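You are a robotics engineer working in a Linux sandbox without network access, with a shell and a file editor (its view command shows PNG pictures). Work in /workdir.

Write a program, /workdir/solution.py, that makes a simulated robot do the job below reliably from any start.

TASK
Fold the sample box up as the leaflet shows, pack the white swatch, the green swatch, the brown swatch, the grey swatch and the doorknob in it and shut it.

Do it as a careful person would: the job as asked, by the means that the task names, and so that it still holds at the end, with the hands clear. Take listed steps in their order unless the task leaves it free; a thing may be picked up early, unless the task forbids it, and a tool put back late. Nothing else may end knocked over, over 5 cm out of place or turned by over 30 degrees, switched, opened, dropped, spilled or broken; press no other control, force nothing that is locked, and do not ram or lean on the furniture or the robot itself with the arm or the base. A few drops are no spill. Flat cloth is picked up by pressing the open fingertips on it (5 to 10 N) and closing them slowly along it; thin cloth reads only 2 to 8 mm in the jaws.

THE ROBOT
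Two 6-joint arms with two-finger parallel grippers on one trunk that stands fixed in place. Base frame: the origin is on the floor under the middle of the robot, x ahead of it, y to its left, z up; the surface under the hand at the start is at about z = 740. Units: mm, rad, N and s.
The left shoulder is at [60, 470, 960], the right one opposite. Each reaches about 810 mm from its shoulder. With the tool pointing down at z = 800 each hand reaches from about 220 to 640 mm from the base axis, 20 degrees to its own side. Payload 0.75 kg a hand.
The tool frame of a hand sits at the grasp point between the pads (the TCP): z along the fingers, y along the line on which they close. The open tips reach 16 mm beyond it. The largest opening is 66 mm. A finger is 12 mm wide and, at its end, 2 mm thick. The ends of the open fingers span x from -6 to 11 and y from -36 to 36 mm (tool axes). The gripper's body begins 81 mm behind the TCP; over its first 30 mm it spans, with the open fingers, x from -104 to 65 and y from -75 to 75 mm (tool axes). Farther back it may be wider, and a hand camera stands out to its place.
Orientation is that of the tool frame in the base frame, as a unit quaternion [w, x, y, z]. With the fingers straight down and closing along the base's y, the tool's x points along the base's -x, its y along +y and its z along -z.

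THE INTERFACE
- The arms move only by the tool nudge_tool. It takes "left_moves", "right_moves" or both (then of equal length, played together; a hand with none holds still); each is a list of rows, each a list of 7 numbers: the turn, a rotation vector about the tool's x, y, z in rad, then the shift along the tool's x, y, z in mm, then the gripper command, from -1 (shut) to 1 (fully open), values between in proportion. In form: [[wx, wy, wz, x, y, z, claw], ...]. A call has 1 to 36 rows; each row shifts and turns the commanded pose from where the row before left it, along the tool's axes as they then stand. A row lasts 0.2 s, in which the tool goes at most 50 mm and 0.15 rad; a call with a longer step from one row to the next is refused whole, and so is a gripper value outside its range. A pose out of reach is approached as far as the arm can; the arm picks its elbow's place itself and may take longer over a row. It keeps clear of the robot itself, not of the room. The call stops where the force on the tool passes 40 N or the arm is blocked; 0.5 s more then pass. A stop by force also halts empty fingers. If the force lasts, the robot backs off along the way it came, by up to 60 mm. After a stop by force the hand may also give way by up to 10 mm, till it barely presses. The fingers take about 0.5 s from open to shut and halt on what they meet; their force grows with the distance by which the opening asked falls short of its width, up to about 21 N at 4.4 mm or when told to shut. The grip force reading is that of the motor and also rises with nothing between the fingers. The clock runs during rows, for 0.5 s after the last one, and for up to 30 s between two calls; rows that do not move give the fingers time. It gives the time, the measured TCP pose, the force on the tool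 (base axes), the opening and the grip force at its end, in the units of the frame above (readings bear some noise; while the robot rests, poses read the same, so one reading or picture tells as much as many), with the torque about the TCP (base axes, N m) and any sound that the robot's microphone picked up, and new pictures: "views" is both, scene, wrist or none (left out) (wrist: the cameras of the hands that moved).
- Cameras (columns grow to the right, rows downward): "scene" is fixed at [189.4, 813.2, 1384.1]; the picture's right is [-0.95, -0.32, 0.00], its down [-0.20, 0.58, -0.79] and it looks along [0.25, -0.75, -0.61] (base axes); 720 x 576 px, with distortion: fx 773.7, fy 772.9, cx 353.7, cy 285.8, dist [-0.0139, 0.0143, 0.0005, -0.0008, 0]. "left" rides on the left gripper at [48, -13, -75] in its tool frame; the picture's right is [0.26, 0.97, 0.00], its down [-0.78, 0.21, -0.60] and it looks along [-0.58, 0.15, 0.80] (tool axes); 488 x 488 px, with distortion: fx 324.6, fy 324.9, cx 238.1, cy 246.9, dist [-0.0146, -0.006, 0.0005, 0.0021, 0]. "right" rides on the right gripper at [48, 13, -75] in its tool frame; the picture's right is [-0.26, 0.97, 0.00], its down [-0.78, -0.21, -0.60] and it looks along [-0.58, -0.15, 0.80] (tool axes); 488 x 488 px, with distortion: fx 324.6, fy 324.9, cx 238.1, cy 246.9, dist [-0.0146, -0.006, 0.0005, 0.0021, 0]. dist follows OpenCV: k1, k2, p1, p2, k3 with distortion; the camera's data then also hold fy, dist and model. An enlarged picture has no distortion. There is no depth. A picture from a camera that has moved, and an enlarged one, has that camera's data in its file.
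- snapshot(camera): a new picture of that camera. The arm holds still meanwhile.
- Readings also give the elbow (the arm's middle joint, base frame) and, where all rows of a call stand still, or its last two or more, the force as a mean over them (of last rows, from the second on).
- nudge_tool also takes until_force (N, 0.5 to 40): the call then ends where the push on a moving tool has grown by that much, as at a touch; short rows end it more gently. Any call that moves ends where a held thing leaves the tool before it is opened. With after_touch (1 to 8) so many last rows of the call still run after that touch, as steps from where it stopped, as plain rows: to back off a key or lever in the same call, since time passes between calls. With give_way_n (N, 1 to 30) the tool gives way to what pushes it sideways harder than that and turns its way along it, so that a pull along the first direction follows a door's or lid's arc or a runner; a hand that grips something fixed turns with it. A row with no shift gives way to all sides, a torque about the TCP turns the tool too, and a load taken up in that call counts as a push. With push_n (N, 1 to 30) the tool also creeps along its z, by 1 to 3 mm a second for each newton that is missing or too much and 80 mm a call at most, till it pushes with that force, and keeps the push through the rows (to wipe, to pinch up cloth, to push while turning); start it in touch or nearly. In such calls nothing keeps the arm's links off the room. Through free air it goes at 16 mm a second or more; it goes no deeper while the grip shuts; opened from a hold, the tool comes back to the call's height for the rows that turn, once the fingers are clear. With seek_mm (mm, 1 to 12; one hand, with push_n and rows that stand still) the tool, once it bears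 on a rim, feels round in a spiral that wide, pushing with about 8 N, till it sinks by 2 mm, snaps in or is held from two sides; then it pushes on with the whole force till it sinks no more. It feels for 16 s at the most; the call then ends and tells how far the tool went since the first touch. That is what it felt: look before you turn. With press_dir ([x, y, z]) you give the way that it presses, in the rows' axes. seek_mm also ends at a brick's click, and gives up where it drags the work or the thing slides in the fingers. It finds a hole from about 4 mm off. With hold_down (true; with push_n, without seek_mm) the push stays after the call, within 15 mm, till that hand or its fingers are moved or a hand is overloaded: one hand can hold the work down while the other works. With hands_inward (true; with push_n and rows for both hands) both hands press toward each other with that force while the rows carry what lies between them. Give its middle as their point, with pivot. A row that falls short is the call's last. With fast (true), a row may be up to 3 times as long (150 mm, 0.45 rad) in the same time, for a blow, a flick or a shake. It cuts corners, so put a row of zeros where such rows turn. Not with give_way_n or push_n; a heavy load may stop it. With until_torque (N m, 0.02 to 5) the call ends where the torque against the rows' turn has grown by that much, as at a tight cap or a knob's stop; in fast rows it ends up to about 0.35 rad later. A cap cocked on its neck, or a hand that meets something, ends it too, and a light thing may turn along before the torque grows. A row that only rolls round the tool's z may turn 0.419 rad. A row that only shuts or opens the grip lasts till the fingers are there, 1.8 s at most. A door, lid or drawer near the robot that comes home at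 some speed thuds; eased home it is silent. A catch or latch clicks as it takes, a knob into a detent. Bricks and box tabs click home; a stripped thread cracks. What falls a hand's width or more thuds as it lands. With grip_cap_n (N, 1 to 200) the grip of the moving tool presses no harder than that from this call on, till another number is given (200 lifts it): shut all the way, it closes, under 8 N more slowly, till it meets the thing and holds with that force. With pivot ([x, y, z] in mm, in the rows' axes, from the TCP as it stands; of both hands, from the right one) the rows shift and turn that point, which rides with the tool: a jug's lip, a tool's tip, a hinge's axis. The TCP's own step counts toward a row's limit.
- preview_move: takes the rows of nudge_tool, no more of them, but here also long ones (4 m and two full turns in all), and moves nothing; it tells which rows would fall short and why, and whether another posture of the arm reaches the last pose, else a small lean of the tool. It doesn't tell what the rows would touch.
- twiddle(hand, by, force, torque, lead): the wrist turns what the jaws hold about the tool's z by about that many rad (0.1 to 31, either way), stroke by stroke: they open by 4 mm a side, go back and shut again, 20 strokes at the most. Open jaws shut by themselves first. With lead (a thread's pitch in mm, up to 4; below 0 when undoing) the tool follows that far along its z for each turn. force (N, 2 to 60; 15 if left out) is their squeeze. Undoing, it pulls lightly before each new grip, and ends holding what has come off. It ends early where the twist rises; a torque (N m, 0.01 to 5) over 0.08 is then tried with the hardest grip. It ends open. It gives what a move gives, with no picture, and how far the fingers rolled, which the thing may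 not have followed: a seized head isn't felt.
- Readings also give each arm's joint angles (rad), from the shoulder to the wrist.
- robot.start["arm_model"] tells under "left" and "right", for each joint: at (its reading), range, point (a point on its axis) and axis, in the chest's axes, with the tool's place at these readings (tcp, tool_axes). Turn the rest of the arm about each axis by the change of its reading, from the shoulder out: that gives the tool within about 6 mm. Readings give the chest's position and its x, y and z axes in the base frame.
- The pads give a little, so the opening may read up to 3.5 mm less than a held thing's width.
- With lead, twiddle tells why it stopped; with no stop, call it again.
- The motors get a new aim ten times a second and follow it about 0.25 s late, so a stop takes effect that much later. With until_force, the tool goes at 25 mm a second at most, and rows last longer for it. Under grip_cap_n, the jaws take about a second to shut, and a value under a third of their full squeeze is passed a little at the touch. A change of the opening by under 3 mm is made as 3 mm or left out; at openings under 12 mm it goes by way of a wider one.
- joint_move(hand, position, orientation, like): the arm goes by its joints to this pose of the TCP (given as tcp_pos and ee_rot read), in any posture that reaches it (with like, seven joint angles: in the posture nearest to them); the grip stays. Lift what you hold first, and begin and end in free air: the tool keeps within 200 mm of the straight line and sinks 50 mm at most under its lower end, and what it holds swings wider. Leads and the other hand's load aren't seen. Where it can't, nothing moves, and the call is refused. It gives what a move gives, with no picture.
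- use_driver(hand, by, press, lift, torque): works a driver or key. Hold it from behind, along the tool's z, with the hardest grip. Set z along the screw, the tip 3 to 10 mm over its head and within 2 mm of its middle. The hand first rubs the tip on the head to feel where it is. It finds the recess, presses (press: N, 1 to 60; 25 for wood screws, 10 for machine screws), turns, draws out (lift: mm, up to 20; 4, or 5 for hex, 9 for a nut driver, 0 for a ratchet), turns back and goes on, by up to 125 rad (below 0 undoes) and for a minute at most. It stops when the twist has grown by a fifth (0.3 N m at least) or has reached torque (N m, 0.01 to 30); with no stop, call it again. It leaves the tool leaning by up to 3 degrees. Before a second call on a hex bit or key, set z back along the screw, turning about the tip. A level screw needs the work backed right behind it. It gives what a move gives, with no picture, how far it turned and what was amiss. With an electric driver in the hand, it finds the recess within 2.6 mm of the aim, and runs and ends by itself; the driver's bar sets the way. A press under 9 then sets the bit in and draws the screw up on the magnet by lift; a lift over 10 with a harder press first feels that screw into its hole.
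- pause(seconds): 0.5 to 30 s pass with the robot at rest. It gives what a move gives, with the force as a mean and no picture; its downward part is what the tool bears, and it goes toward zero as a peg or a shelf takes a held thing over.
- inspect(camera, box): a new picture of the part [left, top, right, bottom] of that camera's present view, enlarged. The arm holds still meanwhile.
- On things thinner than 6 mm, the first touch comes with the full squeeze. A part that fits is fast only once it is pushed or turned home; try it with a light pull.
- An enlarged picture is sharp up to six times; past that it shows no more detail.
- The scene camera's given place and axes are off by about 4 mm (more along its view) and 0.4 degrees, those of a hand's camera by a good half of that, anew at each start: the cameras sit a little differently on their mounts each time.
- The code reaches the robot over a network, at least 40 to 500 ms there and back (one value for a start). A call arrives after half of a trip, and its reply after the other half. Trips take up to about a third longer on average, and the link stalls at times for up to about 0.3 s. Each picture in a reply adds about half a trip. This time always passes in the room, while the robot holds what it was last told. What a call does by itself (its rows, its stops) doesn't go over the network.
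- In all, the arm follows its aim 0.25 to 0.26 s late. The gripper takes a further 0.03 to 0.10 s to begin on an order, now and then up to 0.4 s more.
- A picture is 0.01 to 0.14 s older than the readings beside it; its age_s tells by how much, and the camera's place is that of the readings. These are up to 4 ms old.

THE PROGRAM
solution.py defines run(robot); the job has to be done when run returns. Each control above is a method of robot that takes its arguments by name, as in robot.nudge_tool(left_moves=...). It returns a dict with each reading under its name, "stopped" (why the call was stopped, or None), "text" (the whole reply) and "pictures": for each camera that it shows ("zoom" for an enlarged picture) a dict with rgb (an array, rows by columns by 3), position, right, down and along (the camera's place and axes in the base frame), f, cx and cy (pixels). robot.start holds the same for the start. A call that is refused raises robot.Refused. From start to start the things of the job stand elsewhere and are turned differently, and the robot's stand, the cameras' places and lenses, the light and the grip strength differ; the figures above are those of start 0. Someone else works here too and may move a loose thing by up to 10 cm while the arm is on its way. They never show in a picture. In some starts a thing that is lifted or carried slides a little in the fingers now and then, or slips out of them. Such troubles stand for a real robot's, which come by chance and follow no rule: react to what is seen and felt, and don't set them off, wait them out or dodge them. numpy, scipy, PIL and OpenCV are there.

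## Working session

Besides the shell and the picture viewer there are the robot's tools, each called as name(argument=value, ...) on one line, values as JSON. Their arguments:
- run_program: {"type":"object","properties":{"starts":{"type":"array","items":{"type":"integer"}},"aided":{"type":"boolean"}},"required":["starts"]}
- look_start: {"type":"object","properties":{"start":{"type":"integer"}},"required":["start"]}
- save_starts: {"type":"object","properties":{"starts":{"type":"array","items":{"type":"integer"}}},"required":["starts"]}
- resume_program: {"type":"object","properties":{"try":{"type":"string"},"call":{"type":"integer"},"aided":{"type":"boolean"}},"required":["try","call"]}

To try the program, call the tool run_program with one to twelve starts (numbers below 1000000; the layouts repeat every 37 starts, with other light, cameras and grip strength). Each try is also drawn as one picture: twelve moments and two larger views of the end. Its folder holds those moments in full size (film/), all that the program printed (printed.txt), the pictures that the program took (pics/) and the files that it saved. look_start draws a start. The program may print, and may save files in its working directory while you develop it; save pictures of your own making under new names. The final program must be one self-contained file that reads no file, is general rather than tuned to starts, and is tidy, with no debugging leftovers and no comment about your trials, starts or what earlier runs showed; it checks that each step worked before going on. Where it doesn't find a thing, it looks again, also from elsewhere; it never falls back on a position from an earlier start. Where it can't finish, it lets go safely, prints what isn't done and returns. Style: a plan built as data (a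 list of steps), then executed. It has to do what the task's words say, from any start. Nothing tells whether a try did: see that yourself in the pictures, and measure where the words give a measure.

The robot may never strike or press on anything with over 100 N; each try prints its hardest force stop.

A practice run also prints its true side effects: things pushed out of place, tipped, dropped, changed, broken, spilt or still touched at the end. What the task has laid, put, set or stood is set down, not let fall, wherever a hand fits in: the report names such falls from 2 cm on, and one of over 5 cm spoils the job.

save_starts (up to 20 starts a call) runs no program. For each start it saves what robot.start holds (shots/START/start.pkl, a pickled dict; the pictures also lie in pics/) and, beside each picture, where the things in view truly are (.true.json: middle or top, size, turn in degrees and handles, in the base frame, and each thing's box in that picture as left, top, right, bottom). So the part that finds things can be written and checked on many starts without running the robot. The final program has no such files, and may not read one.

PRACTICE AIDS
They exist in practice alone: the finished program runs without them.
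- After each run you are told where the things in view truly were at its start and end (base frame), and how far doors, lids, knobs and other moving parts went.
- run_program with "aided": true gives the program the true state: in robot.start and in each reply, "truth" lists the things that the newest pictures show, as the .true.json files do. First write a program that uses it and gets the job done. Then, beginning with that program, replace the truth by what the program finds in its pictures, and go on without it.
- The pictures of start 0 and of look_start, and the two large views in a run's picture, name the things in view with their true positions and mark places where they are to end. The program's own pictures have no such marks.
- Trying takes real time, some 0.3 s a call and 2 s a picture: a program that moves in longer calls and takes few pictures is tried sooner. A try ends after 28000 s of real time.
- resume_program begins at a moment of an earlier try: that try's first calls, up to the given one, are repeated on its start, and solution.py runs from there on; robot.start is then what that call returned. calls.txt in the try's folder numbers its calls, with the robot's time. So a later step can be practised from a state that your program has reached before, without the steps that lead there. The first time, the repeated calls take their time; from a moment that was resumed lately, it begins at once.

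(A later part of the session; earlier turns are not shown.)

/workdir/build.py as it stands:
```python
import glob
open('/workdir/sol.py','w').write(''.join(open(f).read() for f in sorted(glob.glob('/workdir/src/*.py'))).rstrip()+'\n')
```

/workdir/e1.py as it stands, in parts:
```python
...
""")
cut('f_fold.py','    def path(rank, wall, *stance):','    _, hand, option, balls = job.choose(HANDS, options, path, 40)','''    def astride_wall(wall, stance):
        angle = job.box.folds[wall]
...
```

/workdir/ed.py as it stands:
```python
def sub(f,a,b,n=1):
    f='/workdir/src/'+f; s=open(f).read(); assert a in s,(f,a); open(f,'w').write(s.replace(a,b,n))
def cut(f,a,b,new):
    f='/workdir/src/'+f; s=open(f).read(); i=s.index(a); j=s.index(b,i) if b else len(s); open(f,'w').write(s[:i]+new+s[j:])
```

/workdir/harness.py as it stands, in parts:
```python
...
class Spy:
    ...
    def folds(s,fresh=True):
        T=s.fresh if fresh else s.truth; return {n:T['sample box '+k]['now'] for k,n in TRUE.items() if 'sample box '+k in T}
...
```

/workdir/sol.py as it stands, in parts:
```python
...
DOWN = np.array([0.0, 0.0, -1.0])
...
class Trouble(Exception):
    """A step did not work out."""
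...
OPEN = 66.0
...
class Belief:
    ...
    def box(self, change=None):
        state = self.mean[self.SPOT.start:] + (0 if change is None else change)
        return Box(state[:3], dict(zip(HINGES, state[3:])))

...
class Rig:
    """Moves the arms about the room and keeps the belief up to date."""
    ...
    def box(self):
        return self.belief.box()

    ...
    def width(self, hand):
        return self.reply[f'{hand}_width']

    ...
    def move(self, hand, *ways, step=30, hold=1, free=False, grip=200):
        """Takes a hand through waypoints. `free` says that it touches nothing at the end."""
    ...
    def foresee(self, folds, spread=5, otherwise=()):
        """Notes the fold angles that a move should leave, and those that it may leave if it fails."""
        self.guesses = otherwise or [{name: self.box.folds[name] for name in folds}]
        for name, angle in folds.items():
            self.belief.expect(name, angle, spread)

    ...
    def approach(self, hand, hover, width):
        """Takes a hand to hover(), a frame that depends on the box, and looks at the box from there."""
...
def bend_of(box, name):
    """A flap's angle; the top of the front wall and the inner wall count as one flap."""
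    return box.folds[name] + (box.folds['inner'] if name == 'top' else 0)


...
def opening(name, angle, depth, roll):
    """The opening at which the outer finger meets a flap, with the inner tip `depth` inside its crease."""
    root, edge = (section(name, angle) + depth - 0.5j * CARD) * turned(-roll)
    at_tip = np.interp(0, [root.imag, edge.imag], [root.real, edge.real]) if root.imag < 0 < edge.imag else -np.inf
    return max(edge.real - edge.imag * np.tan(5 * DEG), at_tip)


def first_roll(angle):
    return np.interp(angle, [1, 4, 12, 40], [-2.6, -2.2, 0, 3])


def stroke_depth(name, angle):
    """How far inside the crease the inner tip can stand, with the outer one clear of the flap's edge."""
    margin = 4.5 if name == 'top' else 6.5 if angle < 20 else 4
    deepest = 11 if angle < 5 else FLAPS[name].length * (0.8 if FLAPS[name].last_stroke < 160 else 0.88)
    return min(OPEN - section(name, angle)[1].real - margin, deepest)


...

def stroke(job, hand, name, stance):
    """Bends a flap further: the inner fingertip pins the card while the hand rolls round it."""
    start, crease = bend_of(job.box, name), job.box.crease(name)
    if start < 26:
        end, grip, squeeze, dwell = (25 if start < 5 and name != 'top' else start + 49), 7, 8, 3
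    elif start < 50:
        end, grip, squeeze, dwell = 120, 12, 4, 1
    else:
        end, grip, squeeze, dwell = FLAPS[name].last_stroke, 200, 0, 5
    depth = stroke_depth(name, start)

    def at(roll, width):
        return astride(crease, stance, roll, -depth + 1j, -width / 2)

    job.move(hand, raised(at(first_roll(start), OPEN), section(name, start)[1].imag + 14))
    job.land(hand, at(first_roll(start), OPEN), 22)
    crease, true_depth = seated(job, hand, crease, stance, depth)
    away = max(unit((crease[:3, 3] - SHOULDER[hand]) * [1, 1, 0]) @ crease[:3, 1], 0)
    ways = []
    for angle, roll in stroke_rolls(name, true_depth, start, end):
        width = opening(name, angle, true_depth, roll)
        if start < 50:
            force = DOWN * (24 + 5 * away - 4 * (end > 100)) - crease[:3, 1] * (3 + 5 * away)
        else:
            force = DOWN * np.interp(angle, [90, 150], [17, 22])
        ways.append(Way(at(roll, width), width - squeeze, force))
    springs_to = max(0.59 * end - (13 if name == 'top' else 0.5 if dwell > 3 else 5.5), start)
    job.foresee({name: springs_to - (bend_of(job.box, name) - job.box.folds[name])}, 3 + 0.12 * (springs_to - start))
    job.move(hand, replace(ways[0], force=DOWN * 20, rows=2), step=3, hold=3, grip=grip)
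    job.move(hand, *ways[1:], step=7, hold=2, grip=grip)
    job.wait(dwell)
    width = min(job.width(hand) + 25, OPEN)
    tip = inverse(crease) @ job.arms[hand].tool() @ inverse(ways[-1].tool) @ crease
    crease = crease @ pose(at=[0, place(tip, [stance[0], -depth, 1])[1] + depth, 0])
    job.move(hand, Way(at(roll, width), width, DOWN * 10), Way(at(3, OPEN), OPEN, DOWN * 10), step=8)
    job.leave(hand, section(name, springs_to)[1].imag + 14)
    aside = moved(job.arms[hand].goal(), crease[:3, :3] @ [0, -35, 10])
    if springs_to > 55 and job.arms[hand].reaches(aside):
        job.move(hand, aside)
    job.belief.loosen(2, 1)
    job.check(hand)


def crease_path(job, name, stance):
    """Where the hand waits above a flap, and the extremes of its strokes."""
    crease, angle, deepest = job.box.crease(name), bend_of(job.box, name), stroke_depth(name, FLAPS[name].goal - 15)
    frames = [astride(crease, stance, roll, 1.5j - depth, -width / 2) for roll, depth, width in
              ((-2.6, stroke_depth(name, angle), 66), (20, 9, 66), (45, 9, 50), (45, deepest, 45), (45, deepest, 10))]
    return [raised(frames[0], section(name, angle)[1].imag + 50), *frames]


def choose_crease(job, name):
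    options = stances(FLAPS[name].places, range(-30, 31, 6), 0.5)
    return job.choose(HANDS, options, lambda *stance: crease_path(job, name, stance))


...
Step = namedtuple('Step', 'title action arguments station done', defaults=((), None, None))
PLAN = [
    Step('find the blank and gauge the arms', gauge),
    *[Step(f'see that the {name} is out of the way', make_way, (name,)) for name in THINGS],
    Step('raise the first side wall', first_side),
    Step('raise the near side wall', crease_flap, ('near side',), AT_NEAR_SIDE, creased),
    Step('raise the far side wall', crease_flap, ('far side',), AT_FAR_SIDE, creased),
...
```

run_program(starts=[100,103,105,108,110,111], aided=true)

```text
start 100: the program ran to its end; ended at 75 s after 30 calls; force stops 0; side effects: sample box front is still touched; sample box inner is still touched; picture: runs/071_start100/film.png
truly, at the start (base frame, mm): sample box middle [470.0, 2.0, 741.0], turned 177.0 degrees; white swatch middle [401.0, 412.0, 749.0], turned 4.0 degrees; sample box inside top [470.0, 1.0, 743.0], turned 177.0 degrees; green swatch middle [537.0, 314.0, 749.0], turned 179.0 degrees; brown swatch middle [669.0, 314.0, 749.0], turned -28.0 degrees; grey swatch middle [565.0, -524.0, 749.0], turned 175.0 degrees; doorknob middle [631.0, -397.0, 751.0], turned 133.0 degrees; sample box right back ear middle [332.0, -107.0, 741.0], turned to 0.0 degrees (shut 90.0, open 0.0); sample box right front ear middle [345.0, 127.0, 741.0], turned to -0.0 degrees (shut 90.0, open 0.0); sample box right lid wing middle [335.0, -223.0, 741.0], turned to 0.0 degrees (shut 90.0, open 0.0); sample box right side middle [338.0, 10.0, 741.0], turned to 0.0 degrees (shut 90.0, open 0.0);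 sample box back wall middle [464.0, -115.0, 741.0], turned to -0.0 degrees (shut 90.0, open 0.0); sample box inner wall middle [480.0, 177.0, 741.0], turned to -0.0 degrees (shut 90.0, open 0.0); sample box wall top middle [479.0, 148.0, 741.0], turned to -0.0 degrees (shut 90.0, open 0.0); sample box front wall middle [477.0, 120.0, 741.0], turned to -0.0 degrees (shut 90.0, open 0.0); sample box lid middle [457.0, -226.0, 741.0], turned to 0.0 degrees (shut 90.0, open 0.0)
truly, at the end (base frame, mm): sample box middle [471.0, 4.0, 742.0], turned 177.0 degrees; white swatch middle [401.0, 412.0, 749.0], turned 4.0 degrees; brown swatch middle [669.0, 314.0, 749.0], turned -28.0 degrees; grey swatch middle [565.0, -524.0, 749.0], turned 175.0 degrees; doorknob middle [631.0, -397.0, 751.0], turned 133.0 degrees; sample box inner wall middle [480.0, 169.0, 764.0], turned to 15.0 degrees (shut 90.0, open 0.0); sample box wall top middle [479.0, 150.0, 743.0], turned to 33.1 degrees (shut 90.0, open 0.0); sample box front wall middle [477.0, 121.0, 741.0], turned to -0.1 degrees (shut 90.0, open 0.0); sample box right front ear middle [346.0, 129.0, 742.0], turned to 0.0 degrees (shut 90.0, open 0.0); sample box left front ear middle [609.0, 114.0, 742.0], turned to 0.0 degrees (shut 90.0, open 0.0); sample box right side middle [339.0, 12.0, 742.0], turned to 0.0 degrees (shut 90.0, open 0.0); sample box left side middle [603.0, -3.0, 742.0], turned to 0.0 degrees (shut 90.0, open 0.0); sample box back wall middle [464.0, -113.0, 742.0], turned to -0.0 degrees (shut 90.0, open 0.0); sample box lid flap middle [451.0, -332.0, 741.0], turned to 0.0 degrees (shut 90.0, open 0.0); sample box right lid wing middle [336.0, -221.0, 742.0], turned to 0.0 degrees (shut 90.0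, open 0.0); sample box right back ear middle [332.0, -105.0, 742.0], turned to 0.0 degrees (shut 90.0, open 0.0)
truly, parts that move: sample box right back ear turns from 90 (shut) to 0 (open) degrees: 0 at the start, 0 to 0 on the way, 0 at the end; sample box right front ear turns from 90 (shut) to 0 (open) degrees: -0 at the start, -0 to -0 on the way, 0 at the end; sample box right lid wing turns from 90 (shut) to 0 (open) degrees: 0 at the start, 0 to 0 on the way, 0 at the end; sample box right side turns from 90 (shut) to 0 (open) degrees: 0 at the start, 0 to 0 on the way, 0 at the end; sample box back wall turns from 90 (shut) to 0 (open) degrees: -0 at the start, -0 to -0 on the way, -0 at the end; sample box inner wall turns from 90 (shut) to 0 (open) degrees: -0 at the start, -0 to 15 on the way, 15 at the end; sample box wall top turns from 90 (shut) to 0 (open) degrees: -0 at the start, -0 to 33.1 on the way, 33.1 at the end; sample box front wall turns from 90 (shut) to 0 (open) degrees: -0 at the start, -0.1 to -0 on the way, -0.1 at the end
RES 33.1+15.0 33.1+15.0 w58.0 grip 6.9

start 103: the program ran to its end; ended at 73 s after 31 calls; force stops 0; side effects: sample box front is still touched; sample box inner is still touched; picture: runs/071_start103/film.png
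truly, at the start (base frame, mm): sample box middle [411.0, 111.0, 742.0], turned -166.0 degrees; white swatch middle [497.0, 421.0, 749.0], turned -105.0 degrees; sample box inside top [411.0, 110.0, 743.0], turned -166.0 degrees; green swatch middle [329.0, 390.0, 749.0], turned 69.0 degrees; brown swatch middle [656.0, 357.0, 749.0], turned 49.0 degrees; grey swatch middle [562.0, -332.0, 749.0], turned 155.0 degrees; doorknob middle [399.0, -375.0, 751.0], turned 89.0 degrees; sample box right lid wing middle [350.0, -144.0, 741.0], turned to 0.0 degrees (shut 90.0, open 0.0); sample box right back ear middle [312.0, -34.0, 742.0], turned to 0.0 degrees (shut 90.0, open 0.0); sample box lid middle [467.0, -111.0, 741.0], turned to 0.0 degrees (shut 90.0, open 0.0); sample box back wall middle [440.0, -2.0, 742.0], turned to -0.0 degrees (shut 90.0, open 0.0); sample box wall top middle [375.0, 253.0, 741.0], turned to 0.0 degrees (shut 90.0, open 0.0); sample box inner wall middle [368.0, 280.0, 741.0], turned to 0.0 degrees (shut 90.0, open 0.0); sample box front wall middle [382.0, 225.0, 741.0], turned to 0.0 degrees (shut 90.0, open 0.0); sample box right front ear middle [254.0, 193.0, 742.0], turned to 0.0 degrees (shut 90.0, open 0.0); sample box right side middle [283.0, 79.0, 742.0], turned to -0.0 degrees (shut 90.0, open 0.0)
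truly, at the end (base frame, mm): sample box middle [411.0, 112.0, 742.0], turned -166.0 degrees; white swatch middle [497.0, 421.0, 749.0], turned -105.0 degrees; green swatch middle [329.0, 390.0, 749.0], turned 69.0 degrees; brown swatch middle [656.0, 357.0, 749.0], turned 49.0 degrees; grey swatch middle [562.0, -332.0, 749.0], turned 155.0 degrees; doorknob middle [399.0, -375.0, 751.0], turned 89.0 degrees; sample box inner wall middle [370.0, 273.0, 763.0], turned to 17.5 degrees (shut 90.0, open 0.0); sample box wall top middle [375.0, 253.0, 743.0], turned to 28.1 degrees (shut 90.0, open 0.0); sample box front wall middle [382.0, 226.0, 741.0], turned to -0.1 degrees (shut 90.0, open 0.0); sample box right front ear middle [254.0, 194.0, 742.0], turned to 0.0 degrees (shut 90.0, open 0.0); sample box left front ear middle [510.0, 258.0, 742.0], turned to 0.0 degrees (shut 90.0, open 0.0); sample box right side middle [283.0, 80.0, 742.0], turned to 0.0 degrees (shut 90.0, open 0.0); sample box left side middle [539.0, 145.0, 742.0], turned to -0.0 degrees (shut 90.0, open 0.0); sample box back wall middle [440.0, -2.0, 742.0], turned to -0.0 degrees (shut 90.0, open 0.0); sample box right back ear middle [312.0, -33.0, 742.0], turned to 0.0 degrees (shut 90.0, open 0.0); sample box left back ear middle [568.0, 31.0, 742.0], turned to 0.0 degrees (shut 90.0, open 0.0)
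truly, parts that move: sample box right lid wing turns from 90 (shut) to 0 (open) degrees: 0 at the start, 0 to 0 on the way, 0 at the end; sample box right back ear turns from 90 (shut) to 0 (open) degrees: 0 at the start, 0 to 0 on the way, 0 at the end; sample box lid turns from 90 (shut) to 0 (open) degrees: 0 at the start, 0 to 0 on the way, 0 at the end; sample box back wall turns from 90 (shut) to 0 (open) degrees: -0 at the start, -0 to -0 on the way, -0 at the end; sample box wall top turns from 90 (shut) to 0 (open) degrees: 0 at the start, 0 to 28.1 on the way, 28.1 at the end; sample box inner wall turns from 90 (shut) to 0 (open) degrees: 0 at the start, 0 to 17.5 on the way, 17.5 at the end; sample box front wall turns from 90 (shut) to 0 (open) degrees: 0 at the start, -0.1 to 0 on the way, -0.1 at the end; sample box right front ear turns from 90 (shut) to 0 (open) degrees: 0 at the start, 0 to 0 on the way, 0 at the end
RES 28.1+17.5 28.1+17.5 w53.0 grip 7.3

start 105: the program ran to its end; ended at 81 s after 32 calls; force stops 0; side effects: sample box front is still touched; sample box inner is still touched; picture: runs/071_start105/film.png
truly, at the start (base frame, mm): sample box middle [395.0, 64.0, 741.0], turned -177.0 degrees; white swatch middle [476.0, 490.0, 749.0], turned 22.0 degrees; sample box inside top [395.0, 63.0, 743.0], turned -177.0 degrees; green swatch middle [428.0, 370.0, 749.0], turned 55.0 degrees; brown swatch middle [636.0, 372.0, 749.0], turned -41.0 degrees; grey swatch middle [668.0, -317.0, 749.0], turned 16.0 degrees; doorknob middle [357.0, -382.0, 751.0], turned 17.0 degrees; sample box inner wall middle [385.0, 238.0, 741.0], turned to -0.0 degrees (shut 90.0, open 0.0); sample box back wall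 middle [402.0, -53.0, 741.0], turned to -0.0 degrees (shut 90.0, open 0.0); sample box right back ear middle [270.0, -60.0, 741.0], turned to 0.0 degrees (shut 90.0, open 0.0); sample box wall top middle [386.0, 210.0, 741.0], turned to -0.0 degrees (shut 90.0, open 0.0); sample box front wall middle [388.0, 181.0, 741.0], turned to -0.0 degrees (shut 90.0, open 0.0); sample box lid middle [408.0, -165.0, 741.0], turned to 0.0 degrees (shut 90.0, open 0.0); sample box right lid wing middle [287.0, -175.0, 741.0], turned to 0.0 degrees (shut 90.0, open 0.0); sample box right side middle [263.0, 56.0, 741.0], turned to 0.0 degrees (shut 90.0, open 0.0); sample box left front ear middle [520.0, 189.0, 741.0], turned to -0.0 degrees (shut 90.0, open 0.0)
truly, at the end (base frame, mm): sample box middle [395.0, 65.0, 742.0], turned -177.0 degrees; white swatch middle [476.0, 490.0, 749.0], turned 22.0 degrees; sample box inside top [395.0, 64.0, 743.0], turned -177.0 degrees; green swatch middle [428.0, 370.0, 749.0], turned 55.0 degrees; brown swatch middle [636.0, 372.0, 749.0], turned -41.0 degrees; grey swatch middle [668.0, -317.0, 749.0], turned 16.0 degrees; doorknob middle [357.0, -382.0, 751.0], turned 17.0 degrees; sample box inner wall middle [385.0, 230.0, 764.0], turned to 14.8 degrees (shut 90.0, open 0.0); sample box wall top middle [386.0, 211.0, 743.0], turned to 33.6 degrees (shut 90.0, open 0.0); sample box front wall middle [388.0, 182.0, 741.0], turned to -0.1 degrees (shut 90.0, open 0.0); sample box right front ear middle [256.0, 175.0, 742.0], turned to 0.0 degrees (shut 90.0, open 0.0); sample box left front ear middle [520.0, 190.0, 742.0], turned to 0.0 degrees (shut 90.0, open 0.0); sample box right side middle [263.0, 57.0, 742.0], turned to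 0.0 degrees (shut 90.0, open 0.0); sample box left side middle [527.0, 73.0, 742.0], turned to -0.0 degrees (shut 90.0, open 0.0); sample box back wall middle [402.0, -52.0, 742.0], turned to -0.0 degrees (shut 90.0, open 0.0); sample box lid flap middle [415.0, -271.0, 741.0], turned to 0.0 degrees (shut 90.0, open 0.0)
truly, parts that move: sample box inner wall turns from 90 (shut) to 0 (open) degrees: -0 at the start, -0 to 14.8 on the way, 14.8 at the end; sample box back wall turns from 90 (shut) to 0 (open) degrees: -0 at the start, -0 to -0 on the way, -0 at the end; sample box right back ear turns from 90 (shut) to 0 (open) degrees: 0 at the start, 0 to 0 on the way, 0 at the end; sample box wall top turns from 90 (shut) to 0 (open) degrees: -0 at the start, -0 to 33.6 on the way, 33.6 at the end; sample box front wall turns from 90 (shut) to 0 (open) degrees: -0 at the start, -0.1 to -0 on the way, -0.1 at the end; sample box lid turns from 90 (shut) to 0 (open) degrees: 0 at the start, 0 to 0 on the way, 0 at the end; sample box right lid wing turns from 90 (shut) to 0 (open) degrees: 0 at the start, 0 to 0 on the way, 0 at the end; sample box right side turns from 90 (shut) to 0 (open) degrees: 0 at the start, 0 to 0 on the way, 0 at the end
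RES 33.5+14.8 33.6+14.8 w56.4 grip 6.3

start 108: the program ran to its end; ended at 70 s after 31 calls; force stops 0; side effects: sample box front is still touched; sample box inner is still touched; picture: runs/071_start108/film.png
truly, at the start (base frame, mm): sample box middle [457.0, 18.0, 741.0], turned 177.0 degrees; white swatch middle [334.0, 261.0, 749.0], turned -87.0 degrees; sample box inside top [457.0, 16.0, 743.0], turned 177.0 degrees; green swatch middle [496.0, 405.0, 749.0], turned -99.0 degrees; brown swatch middle [658.0, 277.0, 749.0], turned 65.0 degrees; grey swatch middle [611.0, -372.0, 749.0], turned 151.0 degrees; doorknob middle [365.0, -435.0, 751.0], turned 76.0 degrees; sample box back wall middle [451.0, -99.0, 741.0], turned to -0.0 degrees (shut 90.0, open 0.0); sample box right back ear middle [319.0, -92.0, 741.0], turned to 0.0 degrees (shut 90.0, open 0.0); sample box lid middle [445.0, -211.0, 741.0], turned to 0.0 degrees (shut 90.0, open 0.0); sample box right lid wing middle [323.0, -208.0, 741.0], turned to 0.0 degrees (shut 90.0, open 0.0); sample box right front ear middle [331.0, 142.0, 741.0], turned to -0.0 degrees (shut 90.0, open 0.0); sample box right side middle [325.0, 24.0, 741.0], turned to 0.0 degrees (shut 90.0, open 0.0); sample box wall top middle [464.0, 164.0, 741.0], turned to -0.0 degrees (shut 90.0, open 0.0); sample box inner wall middle [465.0, 192.0, 741.0], turned to -0.0 degrees (shut 90.0, open 0.0); sample box front wall middle [462.0, 135.0, 741.0], turned to -0.0 degrees (shut 90.0, open 0.0)
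truly, at the end (base frame, mm): sample box middle [457.0, 20.0, 742.0], turned 177.0 degrees; white swatch middle [334.0, 261.0, 749.0], turned -87.0 degrees; green swatch middle [496.0, 405.0, 749.0], turned -99.0 degrees; brown swatch middle [658.0, 277.0, 749.0], turned 65.0 degrees; grey swatch middle [611.0, -372.0, 749.0], turned 151.0 degrees; doorknob middle [365.0, -435.0, 751.0], turned 76.0 degrees; sample box inner wall middle [465.0, 185.0, 764.0], turned to 14.7 degrees (shut 90.0, open 0.0); sample box wall top middle [464.0, 165.0, 743.0], turned to 34.1 degrees (shut 90.0, open 0.0); sample box front wall middle [462.0, 137.0, 741.0], turned to -0.1 degrees (shut 90.0, open 0.0); sample box right front ear middle [331.0, 144.0, 742.0], turned to 0.0 degrees (shut 90.0, open 0.0); sample box left front ear middle [594.0, 131.0, 742.0], turned to 0.0 degrees (shut 90.0, open 0.0); sample box right side middle [325.0, 27.0, 742.0], turned to 0.0 degrees (shut 90.0, open 0.0); sample box left side middle [589.0, 14.0, 742.0], turned to 0.0 degrees (shut 90.0, open 0.0); sample box back wall middle [451.0, -97.0, 742.0], turned to -0.0 degrees (shut 90.0, open 0.0); sample box right back ear middle [319.0, -90.0, 742.0], turned to 0.0 degrees (shut 90.0, open 0.0); sample box lid flap middle [440.0, -316.0, 741.0], turned to 0.0 degrees (shut 90.0, open 0.0)
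truly, parts that move: sample box back wall turns from 90 (shut) to 0 (open) degrees: -0 at the start, -0 to -0 on the way, -0 at the end; sample box right back ear turns from 90 (shut) to 0 (open) degrees: 0 at the start, 0 to 0 on the way, 0 at the end; sample box lid turns from 90 (shut) to 0 (open) degrees: 0 at the start, 0 to 0 on the way, 0 at the end; sample box right lid wing turns from 90 (shut) to 0 (open) degrees: 0 at the start, 0 to 0 on the way, 0 at the end; sample box right front ear turns from 90 (shut) to 0 (open) degrees: -0 at the start, -0 to -0 on the way, 0 at the end; sample box right side turns from 90 (shut) to 0 (open) degrees: 0 at the start, 0 to 0 on the way, 0 at the end; sample box wall top turns from 90 (shut) to 0 (open) degrees: -0 at the start, -0 to 34.1 on the way, 34.1 at the end; sample box inner wall turns from 90 (shut) to 0 (open) degrees: -0 at the start, -0.1 to 14.7 on the way, 14.7 at the end
RES 34.1+14.7 34.1+14.7 w56.4 grip 5.6

start 110: the program ran to its end; ended at 78 s after 31 calls; force stops 0; side effects: sample box front is still touched; sample box inner is still touched; picture: runs/071_start110/film.png
truly, at the start (base frame, mm): sample box middle [423.0, -11.0, 741.0], turned -179.0 degrees; white swatch middle [409.0, 431.0, 749.0], turned 152.0 degrees; sample box inside top [423.0, -12.0, 743.0], turned -179.0 degrees; green swatch middle [584.0, 244.0, 749.0], turned -168.0 degrees; brown swatch middle [571.0, 351.0, 749.0], turned -80.0 degrees; grey swatch middle [350.0, -461.0, 749.0], turned 91.0 degrees; doorknob middle [489.0, -433.0, 751.0], turned 86.0 degrees; sample box right back ear middle [293.0, -131.0, 741.0], turned to 0.0 degrees (shut 90.0, open 0.0); sample box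 inner wall middle [418.0, 164.0, 741.0], turned to -0.0 degrees (shut 90.0, open 0.0); sample box wall top middle [419.0, 135.0, 741.0], turned to -0.0 degrees (shut 90.0, open 0.0); sample box back wall middle [425.0, -128.0, 741.0], turned to -0.0 degrees (shut 90.0, open 0.0); sample box right lid wing middle [306.0, -246.0, 741.0], turned to 0.0 degrees (shut 90.0, open 0.0); sample box right side middle [290.0, -14.0, 741.0], turned to 0.0 degrees (shut 90.0, open 0.0); sample box front wall middle [420.0, 107.0, 741.0], turned to -0.0 degrees (shut 90.0, open 0.0); sample box left front ear middle [552.0, 110.0, 741.0], turned to -0.0 degrees (shut 90.0, open 0.0); sample box lid middle [428.0, -240.0, 741.0], turned to 0.0 degrees (shut 90.0, open 0.0)
truly, at the end (base frame, mm): sample box middle [423.0, -10.0, 742.0], turned -179.0 degrees; white swatch middle [409.0, 431.0, 749.0], turned 152.0 degrees; sample box inside top [423.0, -12.0, 743.0], turned -179.0 degrees; green swatch middle [584.0, 244.0, 749.0], turned -168.0 degrees; brown swatch middle [571.0, 351.0, 749.0], turned -80.0 degrees; grey swatch middle [350.0, -461.0, 749.0], turned 91.0 degrees; doorknob middle [489.0, -433.0, 751.0], turned 86.0 degrees; sample box inner wall middle [418.0, 155.0, 764.0], turned to 16.2 degrees (shut 90.0, open 0.0); sample box wall top middle [419.0, 136.0, 743.0], turned to 32.9 degrees (shut 90.0, open 0.0); sample box front wall middle [420.0, 107.0, 741.0], turned to -0.1 degrees (shut 90.0, open 0.0); sample box right front ear middle [288.0, 104.0, 742.0], turned to 0.0 degrees (shut 90.0, open 0.0); sample box left front ear middle [552.0, 111.0, 742.0], turned to 0.0 degrees (shut 90.0, open 0.0); sample box right side middle [290.0, -13.0, 742.0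], turned to 0.0 degrees (shut 90.0, open 0.0); sample box left side middle [555.0, -7.0, 742.0], turned to 0.0 degrees (shut 90.0, open 0.0); sample box back wall middle [426.0, -127.0, 742.0], turned to -0.0 degrees (shut 90.0, open 0.0); sample box right lid wing middle [307.0, -246.0, 741.0], turned to 0.0 degrees (shut 90.0, open 0.0)
truly, parts that move: sample box right back ear turns from 90 (shut) to 0 (open) degrees: 0 at the start, 0 to 0 on the way, 0 at the end; sample box inner wall turns from 90 (shut) to 0 (open) degrees: -0 at the start, -0 to 16.2 on the way, 16.2 at the end; sample box wall top turns from 90 (shut) to 0 (open) degrees: -0 at the start, -0 to 32.9 on the way, 32.9 at the end; sample box back wall turns from 90 (shut) to 0 (open) degrees: -0 at the start, -0 to -0 on the way, -0 at the end; sample box right lid wing turns from 90 (shut) to 0 (open) degrees: 0 at the start, 0 to 0 on the way, 0 at the end; sample box right side turns from 90 (shut) to 0 (open) degrees: 0 at the start, 0 to 0 on the way, 0 at the end; sample box front wall turns from 90 (shut) to 0 (open) degrees: -0 at the start, -0.1 to -0 on the way, -0.1 at the end; sample box left front ear turns from 90 (shut) to 0 (open) degrees: -0 at the start, -0 to -0 on the way, 0 at the end
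RES 32.8+16.2 32.9+16.2 w58.5 grip 6.3

start 111: the program ran to its end; ended at 69 s after 31 calls; force stops 0; side effects: sample box front is still touched; sample box inner is still touched; picture: runs/071_start111/film.png
truly, at the start (base frame, mm): sample box middle [403.0, 48.0, 741.0], turned 162.0 degrees; white swatch middle [587.0, 275.0, 749.0], turned 50.0 degrees; sample box inside top [402.0, 47.0, 743.0], turned 162.0 degrees; green swatch middle [374.0, 354.0, 749.0], turned -99.0 degrees; brown swatch middle [550.0, 411.0, 749.0], turned 48.0 degrees; grey swatch middle [320.0, -428.0, 749.0], turned -66.0 degrees; doorknob middle [465.0, -490.0, 751.0], turned -36.0 degrees; sample box inner wall middle [456.0, 214.0, 741.0], turned to -0.0 degrees (shut 90.0, open 0.0); sample box wall top middle [447.0, 187.0, 741.0], turned to -0.0 degrees (shut 90.0, open 0.0); sample box front wall middle [439.0, 160.0, 741.0], turned to -0.0 degrees (shut 90.0, open 0.0); sample box right front ear middle [313.0, 200.0, 741.0], turned to -0.0 degrees (shut 90.0, open 0.0); sample box lid middle [333.0, -170.0, 741.0], turned to 0.0 degrees (shut 90.0, open 0.0); sample box back wall middle [367.0, -63.0, 741.0], turned to -0.0 degrees (shut 90.0, open 0.0); sample box right lid wing middle [216.0, -136.0, 741.0], turned to 0.0 degrees (shut 90.0, open 0.0); sample box right back ear middle [241.0, -23.0, 741.0], turned to 0.0 degrees (shut 90.0, open 0.0); sample box lid flap middle [300.0, -273.0, 741.0], turned to 0.0 degrees (shut 90.0, open 0.0)
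truly, at the end (base frame, mm): sample box middle [403.0, 49.0, 742.0], turned 162.0 degrees; white swatch middle [587.0, 275.0, 749.0], turned 50.0 degrees; green swatch middle [374.0, 354.0, 749.0], turned -99.0 degrees; brown swatch middle [550.0, 411.0, 749.0], turned 48.0 degrees; grey swatch middle [320.0, -428.0, 749.0], turned -66.0 degrees; doorknob middle [465.0, -490.0, 751.0], turned -36.0 degrees; sample box inner wall middle [453.0, 206.0, 764.0], turned to 14.8 degrees (shut 90.0, open 0.0); sample box wall top middle [447.0, 187.0, 743.0], turned to 33.9 degrees (shut 90.0, open 0.0); sample box front wall middle [439.0, 160.0, 741.0], turned to -0.1 degrees (shut 90.0, open 0.0); sample box left front ear middle [565.0, 120.0, 742.0], turned to 0.0 degrees (shut 90.0, open 0.0); sample box left side middle [529.0, 8.0, 742.0], turned to -0.0 degrees (shut 90.0, open 0.0); sample box lid flap middle [300.0, -272.0, 741.0], turned to 0.0 degrees (shut 90.0, open 0.0); sample box back wall middle [367.0, -63.0, 742.0], turned to -0.0 degrees (shut 90.0, open 0.0); sample box right back ear middle [242.0, -22.0, 742.0], turned to 0.0 degrees (shut 90.0, open 0.0); sample box left back ear middle [493.0, -103.0, 742.0], turned to 0.0 degrees (shut 90.0, open 0.0); sample box lid middle [333.0, -170.0, 741.0], turned to 0.0 degrees (shut 90.0, open 0.0)
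truly, parts that move: sample box inner wall turns from 90 (shut) to 0 (open) degrees: -0 at the start, -0 to 14.8 on the way, 14.8 at the end; sample box wall top turns from 90 (shut) to 0 (open) degrees: -0 at the start, -0 to 33.9 on the way, 33.9 at the end; sample box front wall turns from 90 (shut) to 0 (open) degrees: -0 at the start, -0.1 to -0 on the way, -0.1 at the end; sample box right front ear turns from 90 (shut) to 0 (open) degrees: -0 at the start, -0 to -0 on the way, 0 at the end; sample box lid turns from 90 (shut) to 0 (open) degrees: 0 at the start, 0 to 0 on the way, 0 at the end; sample box back wall turns from 90 (shut) to 0 (open) degrees: -0 at the start, -0 to -0 on the way, -0 at the end; sample box right lid wing turns from 90 (shut) to 0 (open) degrees: 0 at the start, 0 to 0 on the way, 0 at the end; sample box right back ear turns from 90 (shut) to 0 (open) degrees: 0 at the start, 0 to 0 on the way, 0 at the end
RES 33.9+14.8 33.9+14.8 w57.3 grip 5.9
```

```bash
cd /workdir; python3 - <<'EOF'
from ed import *
sub('f_fold.py',"""    margin = 4.5 if name == 'top' else""","""    margin = 3.5 if name == 'top' else""")
cut('f_fold.py',"""    springs_to = max(0.59""","""    job.wait(dwell)
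""","""    job.move(hand, replace(ways[0], force=DOWN * 20, rows=2), step=3, hold=3, grip=grip)
    if name == 'top' and start < 26:
        # A hard squeeze, or a tip on the top strip, would break the inner wall's crease instead.
        if job.width(hand) < opening(name, start, 2, first_roll(start)):
            raise Trouble('the fingertip is too near the crease')
        job.move(hand, *ways[1:3], step=7, hold=0, grip=grip)
        ways, grip = ways[2:], 3.5
    expect_bend(job, name, springs_to, 3 + 0.12 * (springs_to - start))
    job.move(hand, *ways[1:], step=7, hold=2, grip=grip)
    if start < 26 and job.width(hand) < ways[-1].width + 1:
        expect_bend(job, name, start, 4)
""")
sub('f_fold.py',"""    depth = stroke_depth(name, start)

    def at(""","""    depth = stroke_depth(name, start)
    springs_to = max(0.59 * end - (13 if name == 'top' else 0.5 if dwell > 3 else 5.5), start)

    def at(""")
sub('f_fold.py',"""def stroke(job, hand, name, stance):""","""def expect_bend(job, name, angle, spread):
    inner = bend_of(job.box, name) - job.box.folds[name]
    job.foresee({name: angle - inner}, spread, [{name: other} for other in (0, 15, 32, 50, 68)])


def stroke(job, hand, name, stance):""")
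EOF
python3 build.py; sed -n '/^def stroke(/,/^def crease_path/p' src/f_fold.py; cat > t22.py <<'EOF'
import harness,sol
from sol import *
def top(job):
    _, hand, stance, balls = choose_crease(job, 'top')
    job.approach(hand, lambda: crease_path(job, 'top', stance)[0], OPEN)
    w0=Rig.wait
    def wait(s,t):
        w0(s,t); f=harness.SPY[0].folds(); print('RES','%.1f+%.1f'%(f['top'],f['inner']),'w%.1f'%s.width(hand),'grip',s.reply[hand+'_finger_force'])
    Rig.wait=wait
    for k in range(3): stroke(job,hand,"top",stance)
    raise SystemExit
def go(robot):
    sol.PLAN[1:]=[Step('crease the top',top)]
    harness.go(robot,2,1)
EOF
```

```text
def stroke(job, hand, name, stance):
    """Bends a flap further: the inner fingertip pins the card while the hand rolls round it."""
    start, crease = bend_of(job.box, name), job.box.crease(name)
    if start < 26:
        end, grip, squeeze, dwell = (25 if start < 5 and name != 'top' else start + 49), 7, 8, 3
    elif start < 50:
        end, grip, squeeze, dwell = 120, 12, 4, 1
    else:
        end, grip, squeeze, dwell = FLAPS[name].last_stroke, 200, 0, 5
    depth = stroke_depth(name, start)
    springs_to = max(0.59 * end - (13 if name == 'top' else 0.5 if dwell > 3 else 5.5), start)

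    def at(roll, width):
        return astride(crease, stance, roll, -depth + 1j, -width / 2)

    job.move(hand, raised(at(first_roll(start), OPEN), section(name, start)[1].imag + 14))
    job.land(hand, at(first_roll(start), OPEN), 22)
    crease, true_depth = seated(job, hand, crease, stance, depth)
    away = max(unit((crease[:3, 3] - SHOULDER[hand]) * [1, 1, 0]) @ crease[:3, 1], 0)
    ways = []
    for angle, roll in stroke_rolls(name, true_depth, start, end):
        width = opening(name, angle, true_depth, roll)
        if start < 50:
            force = DOWN * (24 + 5 * away - 4 * (end > 100)) - crease[:3, 1] * (3 + 5 * away)
        else:
            force = DOWN * np.interp(angle, [90, 150], [17, 22])
        ways.append(Way(at(roll, width), width - squeeze, force))
    job.move(hand, replace(ways[0], force=DOWN * 20, rows=2), step=3, hold=3, grip=grip)
    if name == 'top' and start < 26:
        # A hard squeeze, or a tip on the top strip, would break the inner wall's crease instead.
        if job.width(hand) < opening(name, start, 2, first_roll(start)):
            raise Trouble('the fingertip is too near the crease')
        job.move(hand, *ways[1:3], step=7, hold=0, grip=grip)
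        ways, grip = ways[2:], 3.5
    expect_bend(job, name, springs_to, 3 + 0.12 * (springs_to - start))
    job.move(hand, *ways[1:], step=7, hold=2, grip=grip)
    if start < 26 and job.width(hand) < ways[-1].width + 1:
        expect_bend(job, name, start, 4)
    job.wait(dwell)
    width = min(job.width(hand) + 25, OPEN)
    tip = inverse(crease) @ job.arms[hand].tool() @ inverse(ways[-1].tool) @ crease
    crease = crease @ pose(at=[0, place(tip, [stance[0], -depth, 1])[1] + depth, 0])
    job.move(hand, Way(at(roll, width), width, DOWN * 10), Way(at(3, OPEN), OPEN, DOWN * 10), step=8)
    job.leave(hand, section(name, springs_to)[1].imag + 14)
    aside = moved(job.arms[hand].goal(), crease[:3, :3] @ [0, -35, 10])
    if springs_to > 55 and job.arms[hand].reaches(aside):
        job.move(hand, aside)
    job.belief.loosen(2, 1)
    job.check(hand)


def crease_path(job, name, stance):
```

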